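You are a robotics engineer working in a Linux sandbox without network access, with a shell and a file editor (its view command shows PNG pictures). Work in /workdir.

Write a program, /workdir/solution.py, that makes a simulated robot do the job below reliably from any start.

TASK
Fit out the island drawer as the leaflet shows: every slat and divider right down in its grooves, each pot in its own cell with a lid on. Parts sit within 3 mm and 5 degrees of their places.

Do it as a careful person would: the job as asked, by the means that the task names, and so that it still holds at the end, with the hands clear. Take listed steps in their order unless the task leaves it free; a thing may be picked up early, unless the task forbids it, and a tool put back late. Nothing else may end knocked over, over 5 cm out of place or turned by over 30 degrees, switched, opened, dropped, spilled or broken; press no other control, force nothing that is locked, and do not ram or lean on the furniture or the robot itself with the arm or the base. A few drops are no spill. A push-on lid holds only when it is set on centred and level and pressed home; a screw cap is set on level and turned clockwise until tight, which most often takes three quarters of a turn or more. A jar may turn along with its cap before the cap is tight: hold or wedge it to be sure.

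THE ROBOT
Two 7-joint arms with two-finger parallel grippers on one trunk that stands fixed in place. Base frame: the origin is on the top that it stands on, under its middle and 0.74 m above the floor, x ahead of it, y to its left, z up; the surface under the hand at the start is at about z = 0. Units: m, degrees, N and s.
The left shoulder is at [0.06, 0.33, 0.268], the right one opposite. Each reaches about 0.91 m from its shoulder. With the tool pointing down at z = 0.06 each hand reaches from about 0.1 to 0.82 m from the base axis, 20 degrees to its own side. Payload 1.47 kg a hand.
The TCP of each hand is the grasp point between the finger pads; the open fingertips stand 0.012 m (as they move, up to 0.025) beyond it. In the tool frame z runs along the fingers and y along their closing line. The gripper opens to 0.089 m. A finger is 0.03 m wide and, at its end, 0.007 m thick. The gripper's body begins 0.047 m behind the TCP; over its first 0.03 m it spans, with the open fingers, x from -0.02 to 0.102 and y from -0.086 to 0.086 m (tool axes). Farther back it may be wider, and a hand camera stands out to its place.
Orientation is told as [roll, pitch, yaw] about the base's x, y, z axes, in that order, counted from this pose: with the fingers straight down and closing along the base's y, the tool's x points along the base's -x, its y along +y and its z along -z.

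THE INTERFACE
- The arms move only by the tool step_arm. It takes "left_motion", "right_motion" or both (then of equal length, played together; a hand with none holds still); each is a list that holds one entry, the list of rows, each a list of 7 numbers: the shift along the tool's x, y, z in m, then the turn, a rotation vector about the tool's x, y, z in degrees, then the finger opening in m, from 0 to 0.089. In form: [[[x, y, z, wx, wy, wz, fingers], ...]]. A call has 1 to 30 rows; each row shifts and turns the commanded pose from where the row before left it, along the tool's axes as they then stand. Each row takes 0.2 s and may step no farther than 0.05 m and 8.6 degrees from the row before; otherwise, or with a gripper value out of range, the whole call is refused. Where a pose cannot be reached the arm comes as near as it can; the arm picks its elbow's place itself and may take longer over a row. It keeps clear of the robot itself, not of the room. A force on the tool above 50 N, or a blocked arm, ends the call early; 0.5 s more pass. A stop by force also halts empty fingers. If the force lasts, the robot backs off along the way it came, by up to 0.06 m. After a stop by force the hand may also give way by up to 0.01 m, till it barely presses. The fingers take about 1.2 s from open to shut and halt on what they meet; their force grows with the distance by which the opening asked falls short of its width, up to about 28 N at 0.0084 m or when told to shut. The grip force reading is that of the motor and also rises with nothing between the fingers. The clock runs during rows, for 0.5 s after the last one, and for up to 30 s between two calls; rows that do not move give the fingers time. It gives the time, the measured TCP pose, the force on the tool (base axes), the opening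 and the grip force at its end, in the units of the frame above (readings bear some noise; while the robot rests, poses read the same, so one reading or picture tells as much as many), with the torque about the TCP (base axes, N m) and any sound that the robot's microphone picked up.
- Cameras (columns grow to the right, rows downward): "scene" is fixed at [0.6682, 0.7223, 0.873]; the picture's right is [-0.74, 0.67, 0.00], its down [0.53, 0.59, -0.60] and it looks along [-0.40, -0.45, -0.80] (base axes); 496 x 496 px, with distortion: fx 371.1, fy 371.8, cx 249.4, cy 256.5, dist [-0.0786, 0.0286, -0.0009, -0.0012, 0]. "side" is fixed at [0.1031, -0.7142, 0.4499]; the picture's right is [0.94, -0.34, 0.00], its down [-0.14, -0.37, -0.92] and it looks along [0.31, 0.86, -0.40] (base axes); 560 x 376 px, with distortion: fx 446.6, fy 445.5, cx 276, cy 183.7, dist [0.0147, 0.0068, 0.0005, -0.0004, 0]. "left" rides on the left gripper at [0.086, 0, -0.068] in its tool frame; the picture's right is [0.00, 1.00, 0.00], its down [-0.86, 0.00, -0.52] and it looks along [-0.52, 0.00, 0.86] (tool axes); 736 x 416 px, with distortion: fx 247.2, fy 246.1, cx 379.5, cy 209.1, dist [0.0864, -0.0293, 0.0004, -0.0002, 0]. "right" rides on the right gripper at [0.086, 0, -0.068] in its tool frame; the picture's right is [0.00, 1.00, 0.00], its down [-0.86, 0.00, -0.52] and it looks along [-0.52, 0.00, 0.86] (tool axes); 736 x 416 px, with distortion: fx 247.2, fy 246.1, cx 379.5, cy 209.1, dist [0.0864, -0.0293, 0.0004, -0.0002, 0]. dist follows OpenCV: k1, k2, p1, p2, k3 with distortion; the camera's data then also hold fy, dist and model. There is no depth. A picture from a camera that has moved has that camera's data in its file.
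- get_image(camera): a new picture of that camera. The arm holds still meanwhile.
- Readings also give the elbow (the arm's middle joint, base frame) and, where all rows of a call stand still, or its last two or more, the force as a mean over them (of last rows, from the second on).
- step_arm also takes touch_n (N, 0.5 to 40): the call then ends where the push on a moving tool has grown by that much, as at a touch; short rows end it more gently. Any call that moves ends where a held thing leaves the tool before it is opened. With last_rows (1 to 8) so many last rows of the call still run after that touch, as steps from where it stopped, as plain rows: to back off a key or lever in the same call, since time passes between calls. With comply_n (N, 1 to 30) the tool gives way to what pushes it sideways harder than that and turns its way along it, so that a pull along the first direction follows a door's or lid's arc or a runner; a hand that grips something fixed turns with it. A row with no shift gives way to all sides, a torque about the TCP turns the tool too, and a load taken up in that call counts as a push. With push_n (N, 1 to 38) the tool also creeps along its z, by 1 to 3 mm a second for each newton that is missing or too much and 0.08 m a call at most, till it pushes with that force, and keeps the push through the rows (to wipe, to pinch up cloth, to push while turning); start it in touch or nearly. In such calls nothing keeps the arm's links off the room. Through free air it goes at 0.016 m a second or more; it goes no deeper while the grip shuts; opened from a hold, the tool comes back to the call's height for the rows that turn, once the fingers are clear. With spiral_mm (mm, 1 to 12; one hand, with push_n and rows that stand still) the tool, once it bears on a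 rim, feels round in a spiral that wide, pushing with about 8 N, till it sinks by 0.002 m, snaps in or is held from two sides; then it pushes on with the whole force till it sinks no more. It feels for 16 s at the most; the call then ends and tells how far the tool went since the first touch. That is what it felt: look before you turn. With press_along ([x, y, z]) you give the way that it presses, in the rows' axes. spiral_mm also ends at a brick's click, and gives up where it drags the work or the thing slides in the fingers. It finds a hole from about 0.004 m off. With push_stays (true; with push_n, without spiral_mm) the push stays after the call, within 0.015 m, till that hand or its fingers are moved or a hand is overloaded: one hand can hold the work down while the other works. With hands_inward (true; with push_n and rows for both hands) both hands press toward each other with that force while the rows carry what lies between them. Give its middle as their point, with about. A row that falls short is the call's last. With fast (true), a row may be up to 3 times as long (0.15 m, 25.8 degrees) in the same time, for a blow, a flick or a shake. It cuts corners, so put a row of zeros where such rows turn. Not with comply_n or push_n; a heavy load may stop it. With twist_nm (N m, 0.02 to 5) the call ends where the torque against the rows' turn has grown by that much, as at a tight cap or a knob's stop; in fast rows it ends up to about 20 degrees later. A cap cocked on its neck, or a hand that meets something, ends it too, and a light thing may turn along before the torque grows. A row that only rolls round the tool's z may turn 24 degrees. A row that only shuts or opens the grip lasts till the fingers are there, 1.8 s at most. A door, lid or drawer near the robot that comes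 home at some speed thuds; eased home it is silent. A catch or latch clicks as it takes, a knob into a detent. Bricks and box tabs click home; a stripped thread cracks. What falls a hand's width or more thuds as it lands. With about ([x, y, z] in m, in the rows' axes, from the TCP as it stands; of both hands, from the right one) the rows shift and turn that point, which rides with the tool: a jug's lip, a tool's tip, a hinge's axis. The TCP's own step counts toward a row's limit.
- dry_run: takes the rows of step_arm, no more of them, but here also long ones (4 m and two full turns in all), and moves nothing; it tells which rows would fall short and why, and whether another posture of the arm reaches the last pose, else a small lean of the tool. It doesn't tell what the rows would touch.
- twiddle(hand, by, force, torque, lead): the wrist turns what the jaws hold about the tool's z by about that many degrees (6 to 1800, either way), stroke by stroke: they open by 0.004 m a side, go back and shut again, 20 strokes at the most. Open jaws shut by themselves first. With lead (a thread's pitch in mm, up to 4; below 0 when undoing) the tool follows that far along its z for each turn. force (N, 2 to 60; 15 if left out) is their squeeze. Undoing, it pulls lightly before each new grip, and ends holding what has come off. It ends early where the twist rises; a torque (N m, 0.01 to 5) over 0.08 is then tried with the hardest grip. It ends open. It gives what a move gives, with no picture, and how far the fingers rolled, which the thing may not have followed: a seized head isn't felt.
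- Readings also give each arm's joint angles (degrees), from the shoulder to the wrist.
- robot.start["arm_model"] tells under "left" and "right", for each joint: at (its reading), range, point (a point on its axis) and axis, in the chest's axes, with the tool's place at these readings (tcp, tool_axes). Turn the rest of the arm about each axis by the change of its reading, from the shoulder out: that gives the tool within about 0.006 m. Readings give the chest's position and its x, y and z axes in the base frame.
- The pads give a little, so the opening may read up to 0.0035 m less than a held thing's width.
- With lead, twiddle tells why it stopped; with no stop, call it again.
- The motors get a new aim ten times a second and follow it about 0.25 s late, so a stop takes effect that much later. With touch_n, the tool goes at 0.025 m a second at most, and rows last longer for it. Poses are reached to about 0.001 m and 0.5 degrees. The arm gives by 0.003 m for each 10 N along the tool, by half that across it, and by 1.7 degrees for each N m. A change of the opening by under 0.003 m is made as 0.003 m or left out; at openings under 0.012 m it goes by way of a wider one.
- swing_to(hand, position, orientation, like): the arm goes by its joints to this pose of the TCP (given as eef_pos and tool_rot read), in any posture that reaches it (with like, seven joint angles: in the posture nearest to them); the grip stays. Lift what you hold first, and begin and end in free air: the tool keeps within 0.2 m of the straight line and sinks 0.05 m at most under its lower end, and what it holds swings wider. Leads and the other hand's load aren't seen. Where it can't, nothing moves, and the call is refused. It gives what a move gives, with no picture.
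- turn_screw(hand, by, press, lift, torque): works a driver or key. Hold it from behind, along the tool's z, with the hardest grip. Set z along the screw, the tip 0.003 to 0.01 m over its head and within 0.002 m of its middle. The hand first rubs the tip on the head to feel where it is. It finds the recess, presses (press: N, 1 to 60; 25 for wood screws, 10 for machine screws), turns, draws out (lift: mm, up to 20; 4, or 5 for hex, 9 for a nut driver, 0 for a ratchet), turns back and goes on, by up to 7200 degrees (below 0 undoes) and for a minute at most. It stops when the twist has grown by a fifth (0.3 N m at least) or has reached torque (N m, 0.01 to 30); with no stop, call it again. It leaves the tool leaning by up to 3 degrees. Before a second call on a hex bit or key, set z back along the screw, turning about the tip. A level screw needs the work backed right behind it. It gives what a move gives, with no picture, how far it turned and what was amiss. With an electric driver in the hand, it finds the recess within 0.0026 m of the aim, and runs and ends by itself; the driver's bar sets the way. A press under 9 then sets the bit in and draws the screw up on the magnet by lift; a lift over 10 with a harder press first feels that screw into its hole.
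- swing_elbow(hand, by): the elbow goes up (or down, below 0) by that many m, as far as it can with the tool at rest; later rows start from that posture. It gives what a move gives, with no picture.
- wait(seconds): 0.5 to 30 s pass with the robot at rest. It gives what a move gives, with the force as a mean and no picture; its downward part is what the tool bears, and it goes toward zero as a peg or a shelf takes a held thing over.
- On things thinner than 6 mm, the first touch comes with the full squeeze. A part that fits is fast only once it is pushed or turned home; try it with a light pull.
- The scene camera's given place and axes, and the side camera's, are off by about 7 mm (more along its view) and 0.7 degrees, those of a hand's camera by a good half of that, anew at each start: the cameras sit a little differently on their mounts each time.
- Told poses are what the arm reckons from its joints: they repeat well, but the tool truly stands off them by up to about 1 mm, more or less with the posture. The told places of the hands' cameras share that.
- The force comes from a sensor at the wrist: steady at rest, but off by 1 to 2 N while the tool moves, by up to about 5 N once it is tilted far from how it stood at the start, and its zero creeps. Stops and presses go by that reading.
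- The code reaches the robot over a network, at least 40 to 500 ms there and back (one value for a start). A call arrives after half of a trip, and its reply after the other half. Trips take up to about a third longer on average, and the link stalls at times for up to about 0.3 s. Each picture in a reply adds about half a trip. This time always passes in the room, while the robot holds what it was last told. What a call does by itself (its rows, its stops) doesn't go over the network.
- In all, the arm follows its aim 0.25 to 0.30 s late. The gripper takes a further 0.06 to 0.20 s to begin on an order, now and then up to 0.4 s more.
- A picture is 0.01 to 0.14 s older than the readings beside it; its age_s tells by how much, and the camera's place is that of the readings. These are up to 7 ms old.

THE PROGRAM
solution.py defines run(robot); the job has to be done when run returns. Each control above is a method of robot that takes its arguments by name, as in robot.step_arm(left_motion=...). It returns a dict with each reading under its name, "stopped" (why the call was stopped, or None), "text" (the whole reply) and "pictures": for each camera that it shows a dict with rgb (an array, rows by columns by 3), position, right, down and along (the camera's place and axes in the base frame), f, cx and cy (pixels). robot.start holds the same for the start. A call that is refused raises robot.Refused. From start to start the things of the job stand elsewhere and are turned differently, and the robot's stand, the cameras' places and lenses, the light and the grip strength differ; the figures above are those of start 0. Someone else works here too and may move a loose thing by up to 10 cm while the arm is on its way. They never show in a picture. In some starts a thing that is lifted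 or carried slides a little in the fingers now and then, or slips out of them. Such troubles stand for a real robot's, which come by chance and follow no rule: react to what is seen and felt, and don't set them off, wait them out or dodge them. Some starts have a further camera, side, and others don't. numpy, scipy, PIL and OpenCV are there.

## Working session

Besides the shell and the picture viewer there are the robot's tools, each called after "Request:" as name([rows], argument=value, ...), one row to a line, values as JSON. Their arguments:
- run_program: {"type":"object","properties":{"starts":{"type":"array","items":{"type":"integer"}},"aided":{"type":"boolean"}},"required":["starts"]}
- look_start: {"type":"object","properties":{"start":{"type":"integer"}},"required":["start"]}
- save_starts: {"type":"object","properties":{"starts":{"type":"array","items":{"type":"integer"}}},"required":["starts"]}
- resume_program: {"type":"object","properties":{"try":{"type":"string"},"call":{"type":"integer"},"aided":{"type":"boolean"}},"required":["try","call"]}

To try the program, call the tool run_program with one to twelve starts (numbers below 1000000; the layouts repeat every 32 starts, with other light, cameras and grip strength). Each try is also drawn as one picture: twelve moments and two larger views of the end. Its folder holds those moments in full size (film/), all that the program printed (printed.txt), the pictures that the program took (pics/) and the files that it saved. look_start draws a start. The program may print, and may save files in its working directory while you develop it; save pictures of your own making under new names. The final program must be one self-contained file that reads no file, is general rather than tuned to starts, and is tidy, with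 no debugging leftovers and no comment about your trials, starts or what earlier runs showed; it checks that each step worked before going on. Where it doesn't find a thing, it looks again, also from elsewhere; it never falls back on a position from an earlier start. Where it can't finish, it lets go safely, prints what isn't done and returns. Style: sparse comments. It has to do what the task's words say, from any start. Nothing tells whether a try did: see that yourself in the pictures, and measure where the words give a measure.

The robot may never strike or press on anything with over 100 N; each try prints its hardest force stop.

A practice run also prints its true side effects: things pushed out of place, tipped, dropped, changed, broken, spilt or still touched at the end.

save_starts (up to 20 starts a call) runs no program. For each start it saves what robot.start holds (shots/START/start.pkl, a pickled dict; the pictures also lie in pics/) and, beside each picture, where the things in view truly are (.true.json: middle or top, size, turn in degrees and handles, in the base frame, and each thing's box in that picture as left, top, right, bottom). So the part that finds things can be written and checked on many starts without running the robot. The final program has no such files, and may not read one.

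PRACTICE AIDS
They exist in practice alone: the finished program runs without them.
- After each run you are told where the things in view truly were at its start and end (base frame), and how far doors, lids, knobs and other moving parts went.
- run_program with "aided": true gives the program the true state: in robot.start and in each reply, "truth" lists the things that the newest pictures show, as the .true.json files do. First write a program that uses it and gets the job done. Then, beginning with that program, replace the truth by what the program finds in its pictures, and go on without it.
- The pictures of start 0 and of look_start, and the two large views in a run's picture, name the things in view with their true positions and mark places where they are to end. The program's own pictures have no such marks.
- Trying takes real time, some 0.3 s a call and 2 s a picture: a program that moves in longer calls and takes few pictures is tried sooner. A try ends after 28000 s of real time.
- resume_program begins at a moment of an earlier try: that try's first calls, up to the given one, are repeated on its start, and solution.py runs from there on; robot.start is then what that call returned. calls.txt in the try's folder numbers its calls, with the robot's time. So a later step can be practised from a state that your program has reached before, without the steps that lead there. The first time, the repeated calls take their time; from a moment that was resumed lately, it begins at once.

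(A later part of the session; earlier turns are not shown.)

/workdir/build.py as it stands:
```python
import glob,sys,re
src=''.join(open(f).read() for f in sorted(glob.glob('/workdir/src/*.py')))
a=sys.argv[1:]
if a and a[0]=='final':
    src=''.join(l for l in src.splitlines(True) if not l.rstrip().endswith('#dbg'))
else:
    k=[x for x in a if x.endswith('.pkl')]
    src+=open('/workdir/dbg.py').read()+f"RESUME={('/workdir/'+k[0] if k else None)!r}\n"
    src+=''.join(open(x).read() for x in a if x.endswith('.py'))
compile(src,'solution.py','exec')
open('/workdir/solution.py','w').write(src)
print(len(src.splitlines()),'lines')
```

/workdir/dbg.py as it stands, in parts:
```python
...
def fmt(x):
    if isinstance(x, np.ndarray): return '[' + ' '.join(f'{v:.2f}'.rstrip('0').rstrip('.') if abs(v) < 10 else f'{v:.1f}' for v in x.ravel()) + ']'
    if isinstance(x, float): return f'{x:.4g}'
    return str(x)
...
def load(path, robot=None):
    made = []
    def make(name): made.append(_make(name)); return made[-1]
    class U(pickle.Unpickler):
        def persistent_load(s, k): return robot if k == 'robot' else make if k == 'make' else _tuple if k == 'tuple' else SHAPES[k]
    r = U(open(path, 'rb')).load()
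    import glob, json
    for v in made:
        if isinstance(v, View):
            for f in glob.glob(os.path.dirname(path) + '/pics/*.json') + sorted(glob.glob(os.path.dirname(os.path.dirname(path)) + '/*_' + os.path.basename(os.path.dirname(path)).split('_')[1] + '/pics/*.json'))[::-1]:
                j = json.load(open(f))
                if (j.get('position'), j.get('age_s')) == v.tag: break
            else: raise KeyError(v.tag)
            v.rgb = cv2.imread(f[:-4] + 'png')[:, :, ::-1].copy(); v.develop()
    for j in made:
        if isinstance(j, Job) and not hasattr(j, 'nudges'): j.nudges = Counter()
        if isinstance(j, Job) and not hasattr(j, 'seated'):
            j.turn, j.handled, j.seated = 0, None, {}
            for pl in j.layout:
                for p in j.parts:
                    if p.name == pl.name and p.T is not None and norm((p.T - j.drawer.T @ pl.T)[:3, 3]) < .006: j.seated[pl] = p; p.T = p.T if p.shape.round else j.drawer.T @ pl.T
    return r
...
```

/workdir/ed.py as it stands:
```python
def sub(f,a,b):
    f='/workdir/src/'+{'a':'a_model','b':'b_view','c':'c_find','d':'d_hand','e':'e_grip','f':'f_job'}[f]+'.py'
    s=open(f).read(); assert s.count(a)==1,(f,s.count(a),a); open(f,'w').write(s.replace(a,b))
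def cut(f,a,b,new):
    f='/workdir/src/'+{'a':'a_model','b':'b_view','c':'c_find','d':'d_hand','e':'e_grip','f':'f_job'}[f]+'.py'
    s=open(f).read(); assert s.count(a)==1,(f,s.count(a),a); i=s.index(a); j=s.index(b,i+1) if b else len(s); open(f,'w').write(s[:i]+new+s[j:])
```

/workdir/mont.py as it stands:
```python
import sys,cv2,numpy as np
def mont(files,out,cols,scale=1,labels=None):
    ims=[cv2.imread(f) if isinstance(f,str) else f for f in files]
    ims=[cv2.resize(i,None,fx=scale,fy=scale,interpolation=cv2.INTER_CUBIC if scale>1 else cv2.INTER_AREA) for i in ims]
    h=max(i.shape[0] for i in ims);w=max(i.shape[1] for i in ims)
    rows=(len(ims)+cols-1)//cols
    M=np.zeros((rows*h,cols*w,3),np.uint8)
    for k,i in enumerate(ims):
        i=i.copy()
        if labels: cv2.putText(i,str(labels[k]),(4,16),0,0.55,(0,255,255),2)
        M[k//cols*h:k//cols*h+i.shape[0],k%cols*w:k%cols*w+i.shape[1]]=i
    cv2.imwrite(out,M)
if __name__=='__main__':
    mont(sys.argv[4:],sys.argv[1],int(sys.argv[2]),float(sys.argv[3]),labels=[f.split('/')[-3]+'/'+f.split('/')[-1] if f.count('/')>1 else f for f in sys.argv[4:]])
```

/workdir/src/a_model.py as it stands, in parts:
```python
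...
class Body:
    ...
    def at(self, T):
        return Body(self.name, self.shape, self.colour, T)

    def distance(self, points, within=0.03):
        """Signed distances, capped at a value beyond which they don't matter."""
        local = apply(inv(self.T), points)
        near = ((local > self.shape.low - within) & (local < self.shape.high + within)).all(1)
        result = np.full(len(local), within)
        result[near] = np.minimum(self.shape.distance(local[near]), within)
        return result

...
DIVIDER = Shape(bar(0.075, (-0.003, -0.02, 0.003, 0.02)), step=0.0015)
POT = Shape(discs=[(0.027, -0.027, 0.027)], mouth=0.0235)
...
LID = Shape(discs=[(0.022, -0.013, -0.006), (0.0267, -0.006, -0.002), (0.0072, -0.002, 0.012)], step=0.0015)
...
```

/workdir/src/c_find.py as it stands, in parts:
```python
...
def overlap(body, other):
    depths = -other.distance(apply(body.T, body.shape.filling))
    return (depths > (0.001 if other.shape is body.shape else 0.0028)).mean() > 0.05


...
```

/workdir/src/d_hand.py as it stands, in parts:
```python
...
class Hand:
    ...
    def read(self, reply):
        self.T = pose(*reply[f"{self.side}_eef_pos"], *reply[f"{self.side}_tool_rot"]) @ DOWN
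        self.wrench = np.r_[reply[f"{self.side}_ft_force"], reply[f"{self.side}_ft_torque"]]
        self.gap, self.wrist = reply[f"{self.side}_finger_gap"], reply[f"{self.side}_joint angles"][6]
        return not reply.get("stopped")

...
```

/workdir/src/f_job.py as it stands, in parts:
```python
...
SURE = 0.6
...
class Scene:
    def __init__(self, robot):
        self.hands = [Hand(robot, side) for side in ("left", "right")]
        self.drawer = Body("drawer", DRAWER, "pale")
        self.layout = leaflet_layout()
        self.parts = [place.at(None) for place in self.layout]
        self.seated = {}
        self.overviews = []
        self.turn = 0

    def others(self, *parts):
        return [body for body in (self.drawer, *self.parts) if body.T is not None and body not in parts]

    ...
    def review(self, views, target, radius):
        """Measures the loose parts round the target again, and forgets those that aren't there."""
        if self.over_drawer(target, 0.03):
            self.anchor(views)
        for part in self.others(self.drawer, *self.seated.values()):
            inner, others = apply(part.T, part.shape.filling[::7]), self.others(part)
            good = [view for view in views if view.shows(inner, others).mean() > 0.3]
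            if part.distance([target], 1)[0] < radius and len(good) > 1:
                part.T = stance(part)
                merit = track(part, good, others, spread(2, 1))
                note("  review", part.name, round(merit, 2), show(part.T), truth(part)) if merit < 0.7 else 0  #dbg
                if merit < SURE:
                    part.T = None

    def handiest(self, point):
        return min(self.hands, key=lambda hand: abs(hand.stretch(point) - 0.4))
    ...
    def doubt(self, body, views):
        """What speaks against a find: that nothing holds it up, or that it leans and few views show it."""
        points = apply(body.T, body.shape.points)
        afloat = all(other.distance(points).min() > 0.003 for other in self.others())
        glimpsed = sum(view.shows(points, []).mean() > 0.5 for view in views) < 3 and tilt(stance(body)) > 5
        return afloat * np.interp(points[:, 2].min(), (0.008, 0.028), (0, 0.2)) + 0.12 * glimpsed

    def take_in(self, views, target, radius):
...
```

View /workdir/tmp/a.png

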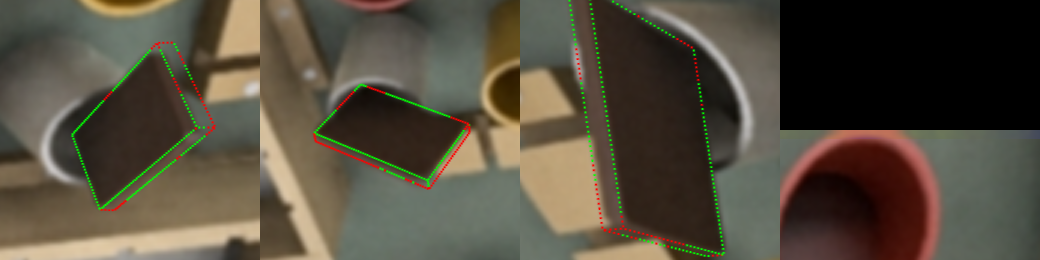

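```bash
cd /workdir && python3 - <<'E'
from ed import *
sub('c','''    return (depths > (0.001 if other.shape is body.shape else 0.0028)).mean() > 0.05
''','''    if other.shape is body.shape:
        return (depths > 0.001).mean() > 0.05
    return (depths > 0.0028).mean() > (0.55 if other.shape is POT else 0.05)
''')
sub('f','''        self.overviews = []
''','''        self.overviews, self.vanished = [], []
''')
sub('f','''                if merit < SURE:
                    part.T = None
''','''                if merit < SURE:
                    self.vanished.append(part.at(part.T))
                    part.T = None
''')
sub('f','> 0.003 for other in self.others())','> 0.003 for other in self.others() + self.vanished)')
s=open('dbg.py').read()
s=s.replace("        if isinstance(j, Job) and not hasattr(j, 'nudges')","        if isinstance(j, Job) and not hasattr(j, 'vanished'): j.vanished = []\n        if isinstance(j, Job) and not hasattr(j, 'nudges')");open('dbg.py','w').write(s)
E
cat > t37.py <<'E'
import dev
from dev import *
OUT=[]
dev.note=lambda *a: OUT.append(a)
part=int(sys.argv[1]);J={}
for d in sorted(glob.glob('runs/019_*')+glob.glob('runs/020_*'))[part::2]:
    F=sorted(glob.glob(d+'/k*_survey.pkl'))
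    for f in (F[0],F[1],F[len(F)*3//4],F[-1]):
        OUT.clear();k=load(f);j=k['job'];j.take_in(k['views'],k['target'],.85*k['distance'])
        if f==F[0]: print(d[-2:],[sum(p.T is not None for p in j.parts if p.shape is s) for s in (DIVIDER,POT,LID)],end=' ')
        if f==F[1]: print(sum(p.T is None for p in j.parts),end=' | ')
        if f!=F[0] and any(p.T is None for p in j.parts): continue
        j.parts+=[j.parts[i].at(None) for i in (4,10,13)];OUT.clear();j.take_in(k['views'],k['target'],.85*k['distance'])
        for a in OUT:
            if 'review' not in a[0]: J.setdefault((a[1],a[2]),[]).append((float(a[3]),a[0].strip(),f[10:-11],fmt(a[4][:5])))
print()
for k,v in J.items(): print(k,len(v),*sorted(v)[-2:])
E
(OMP_NUM_THREADS=1 timeout 570 python3 t37.py 0 > tmp/o0 2>&1 &  OMP_NUM_THREADS=1 timeout 570 python3 t37.py 1 > tmp/o1 2>&1; wait); tail -n 14 tmp/o0 tmp/o1
```

```text
==> tmp/o0 <==
38 [5, 4, 4] 0 | 40 [5, 4, 4] 0 | 42 [5, 4, 4] 0 | 44 [5, 4, 4] 0 | 47 [5, 4, 4] 0 | 49 [5, 4, 4] 1 | 51 [5, 4, 4] 0 | 
('white pot', True) 25 (0.54, 'junk', 'tart51/k0059', '[588.5 18.1 15.1 -0.62 0.1]') (0.55, 'junk', 'tart47/k1598', '[604.3 99.3 64.8 -0.17 0.09]')
('white pot', False) 25 (0.59, 'junk', 'tart40/k2114', '[571.1 257.4 24.1 -12.8 62.7]') (0.59, 'junk', 'tart51/k0878', '[587.7 31.2 28.8 177.0 49.5]')
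('lid', False) 24 (0.54, 'junk', 'tart49/k0730', '[358.7 297.8 78.1 -174.0 48.5]') (0.56, 'junk', 'tart44/k1449', '[242.7 318.3 39.0 -1.16 48.9]')
('lid', True) 20 (0.48, 'junk', 'tart49/k0059', '[568.1 -146.5 40.3 -0.07 -0]') (0.5, 'junk', 'tart47/k0059', '[558.7 -116.1 25.6 0.05 0.22]')
('divider', True) 7 (0.52, 'junk', 'tart51/k1088', '[394.5 355.6 36.2 0.28 0.11]') (0.63, 'junk', 'tart38/k0862', '[338.7 241.4 32.1 -0.03 -0.07]')
('divider', False) 12 (0.62, 'junk', 'tart47/k1301', '[241.5 264.2 27.8 139.7 -0.64]') (0.81, 'found', 'tart42/k1206', '[256.4 108.7 85.4 55.2 47.5]')

==> tmp/o1 <==
39 [5, 4, 4] 1 | 41 [5, 4, 4] 0 | 43 [5, 4, 4] 0 | 46 [5, 4, 4] 0 | 48 [5, 4, 4] 0 | 50 [5, 4, 4] 0 | 54 [5, 4, 4] 0 | 
('white pot', True) 25 (0.52, 'junk', 'tart50/k1019', '[568.6 50.1 62.0 -1.08 -0.33]') (0.58, 'junk', 'tart46/k1387', '[640.2 64.2 53.3 -0.09 -0.31]')
('divider', True) 7 (0.66, 'junk', 'tart46/k1086', '[288.8 128.3 43.0 -0.07 0.08]') (0.72, 'junk', 'tart50/k1019', '[390.6 204.7 31.6 -1.06 0.05]')
('white pot', False) 23 (0.62, 'junk', 'tart48/k1959', '[559.3 91.1 30.5 -169.1 48.7]') (0.66, 'found', 'tart43/k0059', '[561.6 21.5 28.3 -5.38 62.5]')
('divider', False) 13 (0.58, 'junk', 'tart48/k1959', '[337.5 125.2 37.5 167.9 8.3]') (0.63, 'junk', 'tart54/k1437', '[340.4 217.1 42.8 -3.69 0.63]')
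('lid', True) 19 (0.48, 'junk', 'tart54/k0059', '[576.7 1.6 24.4 -0.04 0.29]') (0.5, 'junk', 'tart43/k1004', '[526.9 328.7 28.1 0.24 0.1]')
('lid', False) 22 (0.58, 'junk', 'tart41/k1326', '[272.7 293.2 74.5 6.55 49.3]') (0.62, 'junk', 'tart50/k1019', '[398.4 295.5 76.8 168.4 48.5]')
```

```bash
cd /workdir && for d in 019_start39 020_start49; do awk '$1<130' runs/$d/log.txt | grep "found" | awk '{print $1,$3}' | uniq -c | tr '\n' ';'; echo; done; grep -h "found.* pot False" runs/01[69]*/log.txt runs/020*/log.txt | awk '{print $6,$7,$8}' | sort | head -12 | tr '\n' ';'; echo; grep -h "found lid False" runs/01[69]*/log.txt runs/020*/log.txt | awk '{print $5}' | sort | head -12 | tr '\n' ' '; echo;  grep -h "found.*slat True" runs/01[569]*/log.txt runs/020*/log.txt | awk '{print $6}' | sort | head -12 | tr '\n' ' '
```

```text
      1 59 blue;      1 59 white;      1 59 red;      1 59 yellow;      5 59 divider;      4 59 lid;      1 72 cross;      3 72 grooved;      1 109 lid;
      1 59 blue;      1 59 white;      1 59 red;      1 59 yellow;      5 59 divider;      4 59 lid;      1 72 cross;      3 72 grooved;
0.68 [359.7 -60.9;0.69 [559.6 280.9;0.7 [424.4 124.8;0.71 [560.1 148.8;0.75 [395.8 2.75;0.75 [418.6 125.9;0.77 [347.1 -37.2;0.77 [507.0 262.1;0.78 [504.6 230.1;0.78 [504.7 230.1;0.78 [504.8 230.1;0.78 [504.8 230.2;
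0.69 0.7 0.71 0.71 0.72 0.74 0.74 0.76 0.78 0.78 0.78 0.78 
0.76 0.77 0.77 0.77 0.78 0.78 0.79 0.8 0.8 0.8 0.81 0.81 
```

```bash
cd /workdir && cat > t38.py <<'E'
import dev
from dev import *
OUT=[]
dev.note=lambda *a: OUT.append(a)
for d in sys.argv[1:]:
  for r in range(10):
    OUT.clear();k=load(sorted(glob.glob(f'runs/{d}/k*_survey.pkl'))[1]);j=k['job'];j.take_in(k['views'],k['target'],.85*k['distance'])
    if len(OUT)!=4 or any(a[0]!='found' for a in OUT):
        print(d,[p.name for p in j.parts if p.T is None],*[' '.join(map(fmt,a))[:75] for a in OUT if a[0]!='found' or not a[2] or a[3]<.8][:5],sep='\n   ')
E
(OMP_NUM_THREADS=1 timeout 570 python3 t38.py 019_start39 020_start54 > tmp/o0 2>&1 &  OMP_NUM_THREADS=1 timeout 570 python3 t38.py 020_start49 020_start50 > tmp/o1 2>&1; wait); tail -n 22 tmp/o0 tmp/o1
```

```text
==> tmp/o0 <==
     junk lid True 0.25 [438.5 575.3 73.2 -0.05 0.02 3.61] 
     junk lid False 0.37 [414.0 621.9 59.3 -15.1 76.2 74.9] 
019_start39
   ['lid']
     review lid 0.3 [621.6 -12.0 12.6 0.02 -0.68 -0] 
     junk lid True 0.28 [439.2 577.7 64.4 0.04 -0.01 -8.45] 
     junk lid False 0.35 [344.1 533.2 51.9 -76.1 84.9 -165.8] 
019_start39
   ['lid']
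     review lid 0.3 [621.6 -12.0 12.6 0.02 -0.68 -0] 
     junk lid True 0.24 [422.2 608.9 60.5 -0.01 0.03 -7.81] 
     junk lid False 0.35 [360.7 581.1 108.3 52.6 80.7 138.4] 
019_start39
   ['lid']
     review lid 0.3 [621.6 -12.0 12.6 0.02 -0.68 -0] 
     junk lid True 0.29 [437.3 573.3 72.4 -0.04 -0.03 -8.65] 
     junk lid False 0.32 [343.6 583.4 105.6 -5.34 83.8 85.0] 
019_start39
   ['lid']
     review lid 0.3 [621.6 -12.0 12.6 0.02 -0.68 -0] 
     junk lid True 0.28 [430.4 577.1 64.8 -0.02 0.01 7.96] 
     junk lid False 0.27 [231.9 617.0 60.7 7.5 77.4 97.3] 

==> tmp/o1 <==
     review divider 0.32 [209.4 12.5 25.0 -0.4 -0.08 179.3] 
020_start49
   ['divider']
     review divider 0.32 [209.4 12.5 25.0 -0.4 -0.08 179.3] 
020_start49
   ['divider']
     review divider 0.32 [209.4 12.5 25.0 -0.4 -0.08 179.3] 
020_start49
   ['divider']
     review divider 0.32 [209.4 12.5 25.0 -0.4 -0.08 179.3] 
020_start49
   ['divider']
     review divider 0.32 [209.4 12.5 25.0 -0.4 -0.08 179.3] 
020_start49
   ['divider']
     review divider 0.32 [209.4 12.5 25.0 -0.4 -0.08 179.3] 
020_start49
   ['divider']
     review divider 0.32 [209.4 12.5 25.0 -0.4 -0.08 179.3] 
020_start49
   ['divider']
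     review divider 0.32 [209.4 12.5 25.0 -0.4 -0.08 179.3] 
```

```bash
cd /workdir && python3 - <<'E'
from ed import *
sub('a','result = np.full(len(local), within)','result = np.full(len(local), float(within))')
E
cp -r src src_022; python3 build.py; awk 'length>120 && !/#dbg/' src/*.py
```

```text
1747 lines
```

Request:
run_program(starts=[100,101,102,103,104,105,106,107])

```text
start 100: the program ran to its end; ended at 1480 s after 677 calls; force stops 0; side effects: none; picture: runs/023_start100/film.png
truly, at the start (base frame, m): cross slat middle [0.332, 0.577, 0.025], turned 0.0 degrees; grooved slat middle [0.33, 0.485, 0.025], turned 0.0 degrees; grooved slat middle [0.33, 0.531, 0.025], turned -180.0 degrees; grooved slat middle [0.33, 0.623, 0.025], turned 0.0 degrees; walnut divider middle [0.21, 0.015, 0.024], turned 0.0 degrees; walnut divider middle [0.21, -0.027, 0.024], turned 0.0 degrees; walnut divider middle [0.21, -0.069, 0.024], turned 0.0 degrees; walnut divider middle [0.21, -0.111, 0.024], turned 0.0 degrees; walnut divider middle [0.21, -0.153, 0.024], turned 0.0 degrees; blue spice pot middle [0.473, -0.074, 0.027], turned -108.0 degrees; oak pot lid middle [0.374, -0.272, 0.013], turned -28.0 degrees; white spice pot middle [0.297, -0.009, 0.027], turned -89.0 degrees; oak pot lid middle [0.371, -0.185, 0.013], turned 176.0 degrees; red spice pot middle [0.374, 0.005, 0.027], turned -73.0 degrees; oak pot lid middle [0.523, 0.019, 0.013], turned 156.0 degrees; yellow spice pot middle [0.3, -0.105, 0.027], turned -97.0 degrees
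truly, at the end (base frame, m): cross slat middle [0.383, 0.25, 0.031], turned 90.0 degrees; grooved slat middle [0.32, 0.25, 0.031], turned 0.0 degrees; grooved slat middle [0.32, 0.333, 0.031], turned 0.0 degrees; grooved slat middle [0.32, 0.168, 0.031], turned 0.0 degrees; walnut divider middle [0.231, 0.373, 0.03], turned 90.0 degrees; walnut divider middle [0.232, 0.127, 0.03], turned -90.0 degrees; walnut divider middle [0.33, 0.128, 0.03], turned 90.0 degrees; walnut divider middle [0.329, 0.373, 0.03], turned -90.0 degrees; walnut divider middle [0.281, 0.209, 0.03], turned -90.0 degrees; blue spice pot middle [0.422, 0.373, 0.037], turned -113.0 degrees; oak pot lid middle [0.424, 0.21, 0.07], turned -29.0 degrees; white spice pot middle [0.422, 0.292, 0.037], turned 91.0 degrees; oak pot lid middle [0.422, 0.292, 0.07], turned 176.0 degrees; red spice pot middle [0.423, 0.21, 0.037], turned -74.0 degrees; oak pot lid middle [0.422, 0.373, 0.07], turned 155.0 degrees; yellow spice pot middle [0.422, 0.128, 0.037], turned -98.0 degrees
The drawer is fitted out.

start 101: the program ran to its end; ended at 1255 s after 715 calls; force stops 0; side effects: none; picture: runs/023_start101/film.png
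truly, at the start (base frame, m): cross slat middle [0.332, 0.577, 0.025], turned 0.0 degrees; grooved slat middle [0.33, 0.485, 0.025], turned 0.0 degrees; grooved slat middle [0.33, 0.531, 0.025], turned -180.0 degrees; grooved slat middle [0.33, 0.623, 0.025], turned 0.0 degrees; walnut divider middle [0.21, 0.015, 0.024], turned 0.0 degrees; walnut divider middle [0.21, -0.027, 0.024], turned 0.0 degrees; walnut divider middle [0.21, -0.069, 0.024], turned 0.0 degrees; walnut divider middle [0.21, -0.111, 0.024], turned 0.0 degrees; walnut divider middle [0.21, -0.153, 0.024], turned 0.0 degrees; blue spice pot middle [0.465, -0.093, 0.027], turned -119.0 degrees; oak pot lid middle [0.283, -0.223, 0.013], turned 117.0 degrees; white spice pot middle [0.294, 0.008, 0.027], turned -82.0 degrees; oak pot lid middle [0.458, -0.181, 0.013], turned -86.0 degrees; red spice pot middle [0.396, 0.021, 0.027], turned 95.0 degrees; oak pot lid middle [0.511, 0.017, 0.013], turned -100.0 degrees; yellow spice pot middle [0.349, -0.076, 0.027], turned -71.0 degrees
truly, at the end (base frame, m): cross slat middle [0.383, 0.251, 0.031], turned 90.0 degrees; grooved slat middle [0.321, 0.251, 0.031], turned 0.0 degrees; grooved slat middle [0.32, 0.333, 0.031], turned 0.0 degrees; grooved slat middle [0.32, 0.169, 0.031], turned 0.0 degrees; walnut divider middle [0.281, 0.211, 0.03], turned -90.0 degrees; walnut divider middle [0.33, 0.128, 0.03], turned -90.0 degrees; walnut divider middle [0.232, 0.128, 0.03], turned 90.0 degrees; walnut divider middle [0.232, 0.375, 0.03], turned 90.0 degrees; walnut divider middle [0.331, 0.374, 0.03], turned 90.0 degrees; blue spice pot middle [0.423, 0.374, 0.037], turned -119.0 degrees; oak pot lid middle [0.422, 0.292, 0.07], turned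 117.0 degrees; white spice pot middle [0.422, 0.293, 0.037], turned 7.0 degrees; oak pot lid middle [0.422, 0.21, 0.07], turned -86.0 degrees; red spice pot middle [0.423, 0.21, 0.037], turned -177.0 degrees; oak pot lid middle [0.423, 0.374, 0.07], turned -101.0 degrees; yellow spice pot middle [0.422, 0.128, 0.037], turned -73.0 degrees
red pot: the fingers missed it
The drawer is fitted out.

start 102: the program ran to its end; ended at 1301 s after 732 calls; force stops 0; side effects: none; picture: runs/023_start102/film.png
truly, at the start (base frame, m): cross slat middle [0.332, 0.577, 0.025], turned 0.0 degrees; grooved slat middle [0.33, 0.485, 0.025], turned 0.0 degrees; grooved slat middle [0.33, 0.531, 0.025], turned -180.0 degrees; grooved slat middle [0.33, 0.623, 0.025], turned 0.0 degrees; walnut divider middle [0.21, 0.015, 0.024], turned 0.0 degrees; walnut divider middle [0.21, -0.027, 0.024], turned 0.0 degrees; walnut divider middle [0.21, -0.069, 0.024], turned 0.0 degrees; walnut divider middle [0.21, -0.111, 0.024], turned 0.0 degrees; walnut divider middle [0.21, -0.153, 0.024], turned 0.0 degrees; blue spice pot middle [0.425, -0.107, 0.027], turned -122.0 degrees; oak pot lid middle [0.271, -0.247, 0.013], turned -168.0 degrees; white spice pot middle [0.301, 0.003, 0.027], turned -95.0 degrees; oak pot lid middle [0.432, -0.243, 0.013], turned 177.0 degrees; red spice pot middle [0.387, 0.018, 0.027], turned -103.0 degrees; oak pot lid middle [0.509, -0.008, 0.013], turned -107.0 degrees; yellow spice pot middle [0.322, -0.108, 0.027], turned -170.0 degrees
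truly, at the end (base frame, m): cross slat middle [0.383, 0.25, 0.031], turned 90.0 degrees; grooved slat middle [0.32, 0.25, 0.031], turned 0.0 degrees; grooved slat middle [0.32, 0.332, 0.031], turned 0.0 degrees; grooved slat middle [0.32, 0.168, 0.031], turned 0.0 degrees; walnut divider middle [0.33, 0.373, 0.03], turned -90.0 degrees; walnut divider middle [0.232, 0.373, 0.03], turned 90.0 degrees; walnut divider middle [0.33, 0.126, 0.03], turned 90.0 degrees; walnut divider middle [0.281, 0.21, 0.03], turned -90.0 degrees; walnut divider middle [0.233, 0.127, 0.03], turned -90.0 degrees; blue spice pot middle [0.422, 0.373, 0.037], turned -117.0 degrees; oak pot lid middle [0.422, 0.29, 0.07], turned -167.0 degrees; white spice pot middle [0.422, 0.29, 0.037], turned 85.0 degrees; oak pot lid middle [0.424, 0.126, 0.07], turned 177.0 degrees; red spice pot middle [0.422, 0.21, 0.037], turned -104.0 degrees; oak pot lid middle [0.422, 0.372, 0.07], turned -106.0 degrees; yellow spice pot middle [0.423, 0.127, 0.037], turned -168.0 degrees
blue pot: it isn't where it was
The drawer is fitted out.

start 103: the program ran to its end; ended at 1180 s after 681 calls; force stops 0; side effects: none; picture: runs/023_start103/film.png
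truly, at the start (base frame, m): cross slat middle [0.332, 0.577, 0.025], turned 0.0 degrees; grooved slat middle [0.33, 0.485, 0.025], turned 0.0 degrees; grooved slat middle [0.33, 0.531, 0.025], turned -180.0 degrees; grooved slat middle [0.33, 0.623, 0.025], turned 0.0 degrees; walnut divider middle [0.21, 0.015, 0.024], turned 0.0 degrees; walnut divider middle [0.21, -0.027, 0.024], turned 0.0 degrees; walnut divider middle [0.21, -0.069, 0.024], turned 0.0 degrees; walnut divider middle [0.21, -0.111, 0.024], turned 0.0 degrees; walnut divider middle [0.21, -0.153, 0.024], turned 0.0 degrees; blue spice pot middle [0.401, -0.088, 0.027], turned -84.0 degrees; oak pot lid middle [0.271, -0.258, 0.013], turned 60.0 degrees; white spice pot middle [0.294, 0.028, 0.027], turned -97.0 degrees; oak pot lid middle [0.451, -0.186, 0.013], turned 94.0 degrees; red spice pot middle [0.394, 0.021, 0.027], turned -113.0 degrees; oak pot lid middle [0.526, 0.01, 0.013], turned -70.0 degrees; yellow spice pot middle [0.292, -0.118, 0.027], turned -94.0 degrees
truly, at the end (base frame, m): cross slat middle [0.384, 0.25, 0.031], turned 90.0 degrees; grooved slat middle [0.32, 0.25, 0.031], turned 0.0 degrees; grooved slat middle [0.32, 0.332, 0.031], turned 0.0 degrees; grooved slat middle [0.321, 0.168, 0.031], turned 0.0 degrees; walnut divider middle [0.281, 0.209, 0.03], turned -90.0 degrees; walnut divider middle [0.232, 0.373, 0.03], turned 90.0 degrees; walnut divider middle [0.331, 0.126, 0.03], turned 90.0 degrees; walnut divider middle [0.33, 0.373, 0.03], turned -90.0 degrees; walnut divider middle [0.233, 0.127, 0.03], turned 90.0 degrees; blue spice pot middle [0.423, 0.373, 0.037], turned -84.0 degrees; oak pot lid middle [0.422, 0.29, 0.07], turned 60.0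 degrees; white spice pot middle [0.421, 0.29, 0.037], turned -7.0 degrees; oak pot lid middle [0.423, 0.209, 0.07], turned 94.0 degrees; red spice pot middle [0.424, 0.209, 0.037], turned -113.0 degrees; oak pot lid middle [0.423, 0.373, 0.07], turned -70.0 degrees; yellow spice pot middle [0.422, 0.126, 0.037], turned -93.0 degrees
The drawer is fitted out.

start 104: the program ran to its end; ended at 1353 s after 708 calls; force stops 0; side effects: none; picture: runs/023_start104/film.png
truly, at the start (base frame, m): cross slat middle [0.293, 0.577, 0.025], turned 0.0 degrees; grooved slat middle [0.33, 0.485, 0.025], turned 0.0 degrees; grooved slat middle [0.33, 0.531, 0.025], turned -180.0 degrees; grooved slat middle [0.33, 0.623, 0.025], turned 0.0 degrees; walnut divider middle [0.21, 0.015, 0.024], turned 0.0 degrees; walnut divider middle [0.21, -0.027, 0.024], turned 0.0 degrees; walnut divider middle [0.21, -0.069, 0.024], turned 0.0 degrees; walnut divider middle [0.21, -0.111, 0.024], turned 0.0 degrees; walnut divider middle [0.21, -0.153, 0.024], turned 0.0 degrees; blue spice pot middle [0.394, -0.069, 0.027], turned -78.0 degrees; oak pot lid middle [0.308, -0.214, 0.013], turned -91.0 degrees; white spice pot middle [0.31, 0.003, 0.027], turned -70.0 degrees; oak pot lid middle [0.401, -0.179, 0.013], turned -104.0 degrees; red spice pot middle [0.395, 0.007, 0.027], turned -93.0 degrees; oak pot lid middle [0.48, -0.005, 0.013], turned -94.0 degrees; yellow spice pot middle [0.303, -0.076, 0.027], turned -86.0 degrees
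truly, at the end (base frame, m): cross slat middle [0.383, 0.25, 0.031], turned -90.0 degrees; grooved slat middle [0.32, 0.25, 0.031], turned 0.0 degrees; grooved slat middle [0.32, 0.332, 0.031], turned 0.0 degrees; grooved slat middle [0.32, 0.168, 0.031], turned 0.0 degrees; walnut divider middle [0.331, 0.374, 0.03], turned -90.0 degrees; walnut divider middle [0.232, 0.374, 0.03], turned 90.0 degrees; walnut divider middle [0.331, 0.127, 0.03], turned 90.0 degrees; walnut divider middle [0.281, 0.209, 0.03], turned -90.0 degrees; walnut divider middle [0.232, 0.128, 0.03], turned -90.0 degrees; blue spice pot middle [0.423, 0.372, 0.037], turned -78.0 degrees; oak pot lid middle [0.422, 0.29, 0.07], turned -92.0 degrees; white spice pot middle [0.423, 0.291, 0.037], turned -160.0 degrees; oak pot lid middle [0.422, 0.209, 0.07], turned -105.0 degrees; red spice pot middle [0.423, 0.208, 0.037], turned -2.0 degrees; oak pot lid middle [0.422, 0.372, 0.07], turned -94.0 degrees; yellow spice pot middle [0.421, 0.127, 0.037], turned -87.0 degrees
blue pot: it slipped out of the fingers
The drawer is fitted out.

start 105: the program ran to its end; ended at 1225 s after 686 calls; force stops 0; side effects: none; picture: runs/023_start105/film.png
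truly, at the start (base frame, m): cross slat middle [0.328, 0.577, 0.025], turned 1.0 degrees; grooved slat middle [0.26, 0.485, 0.024], turned -179.0 degrees; grooved slat middle [0.33, 0.531, 0.025], turned -180.0 degrees; grooved slat middle [0.33, 0.623, 0.025], turned 0.0 degrees; walnut divider middle [0.21, 0.015, 0.024], turned 0.0 degrees; walnut divider middle [0.21, -0.027, 0.024], turned 0.0 degrees; walnut divider middle [0.21, -0.069, 0.024], turned 0.0 degrees; walnut divider middle [0.21, -0.111, 0.024], turned 0.0 degrees; walnut divider middle [0.21, -0.153, 0.024], turned 0.0 degrees; blue spice pot middle [0.405, -0.122, 0.027], turned -72.0 degrees; oak pot lid middle [0.327, -0.228, 0.013], turned -160.0 degrees; white spice pot middle [0.304, -0.01, 0.027], turned -90.0 degrees; oak pot lid middle [0.425, -0.209, 0.013], turned 88.0 degrees; red spice pot middle [0.384, 0.023, 0.027], turned -97.0 degrees; oak pot lid middle [0.523, 0.038, 0.013], turned -72.0 degrees; yellow spice pot middle [0.319, -0.114, 0.027], turned -118.0 degrees
truly, at the end (base frame, m): cross slat middle [0.383, 0.249, 0.031], turned 90.0 degrees; grooved slat middle [0.321, 0.249, 0.031], turned 0.0 degrees; grooved slat middle [0.321, 0.332, 0.031], turned 0.0 degrees; grooved slat middle [0.32, 0.168, 0.031], turned 0.0 degrees; walnut divider middle [0.232, 0.373, 0.03], turned 90.0 degrees; walnut divider middle [0.232, 0.126, 0.03], turned 90.0 degrees; walnut divider middle [0.33, 0.126, 0.03], turned 90.0 degrees; walnut divider middle [0.331, 0.372, 0.03], turned 90.0 degrees; walnut divider middle [0.282, 0.208, 0.03], turned 90.0 degrees; blue spice pot middle [0.424, 0.373, 0.037], turned -71.0 degrees; oak pot lid middle [0.423, 0.29, 0.07], turned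 -159.0 degrees; white spice pot middle [0.422, 0.29, 0.037], turned -1.0 degrees; oak pot lid middle [0.421, 0.207, 0.07], turned 88.0 degrees; red spice pot middle [0.422, 0.208, 0.037], turned -7.0 degrees; oak pot lid middle [0.425, 0.373, 0.07], turned -72.0 degrees; yellow spice pot middle [0.422, 0.125, 0.037], turned -119.0 degrees
The drawer is fitted out.

start 106: the program ran to its end; ended at 1497 s after 745 calls; force stops 0; side effects: none; picture: runs/023_start106/film.png
truly, at the start (base frame, m): cross slat middle [0.332, 0.577, 0.025], turned 0.0 degrees; grooved slat middle [0.33, 0.485, 0.025], turned 0.0 degrees; grooved slat middle [0.33, 0.531, 0.025], turned -180.0 degrees; grooved slat middle [0.33, 0.623, 0.025], turned 0.0 degrees; walnut divider middle [0.21, 0.015, 0.024], turned 0.0 degrees; walnut divider middle [0.21, -0.027, 0.024], turned 0.0 degrees; walnut divider middle [0.21, -0.069, 0.024], turned 0.0 degrees; walnut divider middle [0.21, -0.111, 0.024], turned 0.0 degrees; walnut divider middle [0.21, -0.153, 0.024], turned 0.0 degrees; blue spice pot middle [0.399, -0.106, 0.027], turned -116.0 degrees; oak pot lid middle [0.236, -0.202, 0.013], turned -86.0 degrees; white spice pot middle [0.299, 0.019, 0.027], turned 105.0 degrees; oak pot lid middle [0.329, -0.221, 0.013], turned 2.0 degrees; red spice pot middle [0.401, -0.005, 0.027], turned -98.0 degrees; oak pot lid middle [0.488, -0.016, 0.013], turned -99.0 degrees; yellow spice pot middle [0.298, -0.069, 0.027], turned -81.0 degrees
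truly, at the end (base frame, m): cross slat middle [0.383, 0.25, 0.031], turned -90.0 degrees; grooved slat middle [0.321, 0.25, 0.031], turned 0.0 degrees; grooved slat middle [0.32, 0.332, 0.031], turned 0.0 degrees; grooved slat middle [0.321, 0.168, 0.031], turned 0.0 degrees; walnut divider middle [0.331, 0.374, 0.03], turned -90.0 degrees; walnut divider middle [0.282, 0.209, 0.03], turned 90.0 degrees; walnut divider middle [0.331, 0.126, 0.03], turned 90.0 degrees; walnut divider middle [0.232, 0.373, 0.03], turned 90.0 degrees; walnut divider middle [0.232, 0.127, 0.03], turned -90.0 degrees; blue spice pot middle [0.423, 0.373, 0.037], turned -115.0 degrees; oak pot lid middle [0.422, 0.126, 0.07], turned -87.0 degrees; white spice pot middle [0.424, 0.29, 0.037], turned 15.0 degrees; oak pot lid middle [0.423, 0.289, 0.07], turned 2.0 degrees; red spice pot middle [0.423, 0.208, 0.037], turned -96.0 degrees; oak pot lid middle [0.423, 0.372, 0.07], turned -98.0 degrees; yellow spice pot middle [0.423, 0.127, 0.037], turned -81.0 degrees
red pot: it slipped out of the fingers
The drawer is fitted out.

start 107: the program ran to its end; ended at 1444 s after 698 calls; force stops 0; side effects: none; picture: runs/023_start107/film.png
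truly, at the start (base frame, m): cross slat middle [0.332, 0.577, 0.025], turned 0.0 degrees; grooved slat middle [0.33, 0.485, 0.025], turned 0.0 degrees; grooved slat middle [0.33, 0.531, 0.025], turned -180.0 degrees; grooved slat middle [0.33, 0.623, 0.025], turned 0.0 degrees; walnut divider middle [0.21, 0.015, 0.024], turned 0.0 degrees; walnut divider middle [0.21, -0.027, 0.024], turned 0.0 degrees; walnut divider middle [0.21, -0.069, 0.024], turned 0.0 degrees; walnut divider middle [0.21, -0.111, 0.024], turned 0.0 degrees; walnut divider middle [0.21, -0.153, 0.024], turned 0.0 degrees; blue spice pot middle [0.407, -0.127, 0.027], turned -77.0 degrees; oak pot lid middle [0.295, -0.274, 0.013], turned -82.0 degrees; white spice pot middle [0.307, 0.008, 0.027], turned -93.0 degrees; oak pot lid middle [0.472, -0.262, 0.013], turned 34.0 degrees; red spice pot middle [0.39, -0.025, 0.027], turned -78.0 degrees; oak pot lid middle [0.486, 0.002, 0.013], turned -93.0 degrees; yellow spice pot middle [0.3, -0.085, 0.027], turned -85.0 degrees
truly, at the end (base frame, m): cross slat middle [0.382, 0.25, 0.031], turned -90.0 degrees; grooved slat middle [0.32, 0.25, 0.031], turned 0.0 degrees; grooved slat middle [0.319, 0.332, 0.031], turned 0.0 degrees; grooved slat middle [0.32, 0.168, 0.031], turned 0.0 degrees; walnut divider middle [0.329, 0.373, 0.03], turned -90.0 degrees; walnut divider middle [0.232, 0.374, 0.03], turned 90.0 degrees; walnut divider middle [0.33, 0.127, 0.03], turned 90.0 degrees; walnut divider middle [0.28, 0.209, 0.03], turned -90.0 degrees; walnut divider middle [0.232, 0.127, 0.03], turned -90.0 degrees; blue spice pot middle [0.422, 0.372, 0.037], turned -76.0 degrees; oak pot lid middle [0.421, 0.289, 0.07], turned -81.0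 degrees; white spice pot middle [0.42, 0.29, 0.037], turned -93.0 degrees; oak pot lid middle [0.423, 0.127, 0.07], turned 34.0 degrees; red spice pot middle [0.422, 0.209, 0.037], turned -166.0 degrees; oak pot lid middle [0.422, 0.373, 0.07], turned -94.0 degrees; yellow spice pot middle [0.422, 0.127, 0.037], turned -86.0 degrees
The drawer is fitted out.
```

```bash
cd /workdir && python3 sum.py 023
```

```text
start100 works 0: 88#0 slid -5 | OK 1479 1318 74
start101 works 5: 509#11 the fingers missed it [395.6 21.2 108.2 -179. | OK 1255 1241 79
start102 works 5: 88#0 slid -3.9 | 270#4 3works | 279#4 slid -5.3 | 282#4 inhand2 0.95 -0.03,0.01  | 466#9 it isn't where it was [426.2 -107.0 113.5 179 | OK 1301 1284 80
start103 works 0: OK 1180 1143 76
start104 works 1: 324#6 slid -6.2 | 327#6 inhand1 0.91 2.35,1.56  | 442#9 it slipped out of the fingers [394.1 -69.3 133.4 -179.8 -0.1 | OK 1352 1273 81
start105 works 2: 678 sits#16 0.86 [-0.62, -2.38, 0.34] | OK 1225 1207 76
start106 works 3: 479#10 inhand1 0.76 -0.46,-6.98  | 506#11 it slipped out of the fingers [401.0 -5.1 128.3 180.0 -0.1 7 | 672#15 RESTAGE lid right [237.6 -201.6 12.1 0 0 0] [ | 682#15 ASIDE [397.7 -101.3 13.0 0 0 0] | OK 1497 1369 88
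start107 works 5: 219#3 3works | 567 sits#10 0.96 [-1.38, -1.32, 0.21] | OK 1443 1317 76
slat 48 min 0.78 mean [ 0.21 -0.08 -0.14] std [0.43 0.29 0.36]
div 48 min 0.64 mean [ 0.01 -0.04  0.1 ] std [0.1  0.29 0.58]
pot 40 min 0.81 mean [ 0.37 -0.17  0.1 ] std [0.75 0.56 0.28]
lid 41 min 0.81 mean [ 0.1  -0.26  0.47] std [0.7  0.86 0.34]
```

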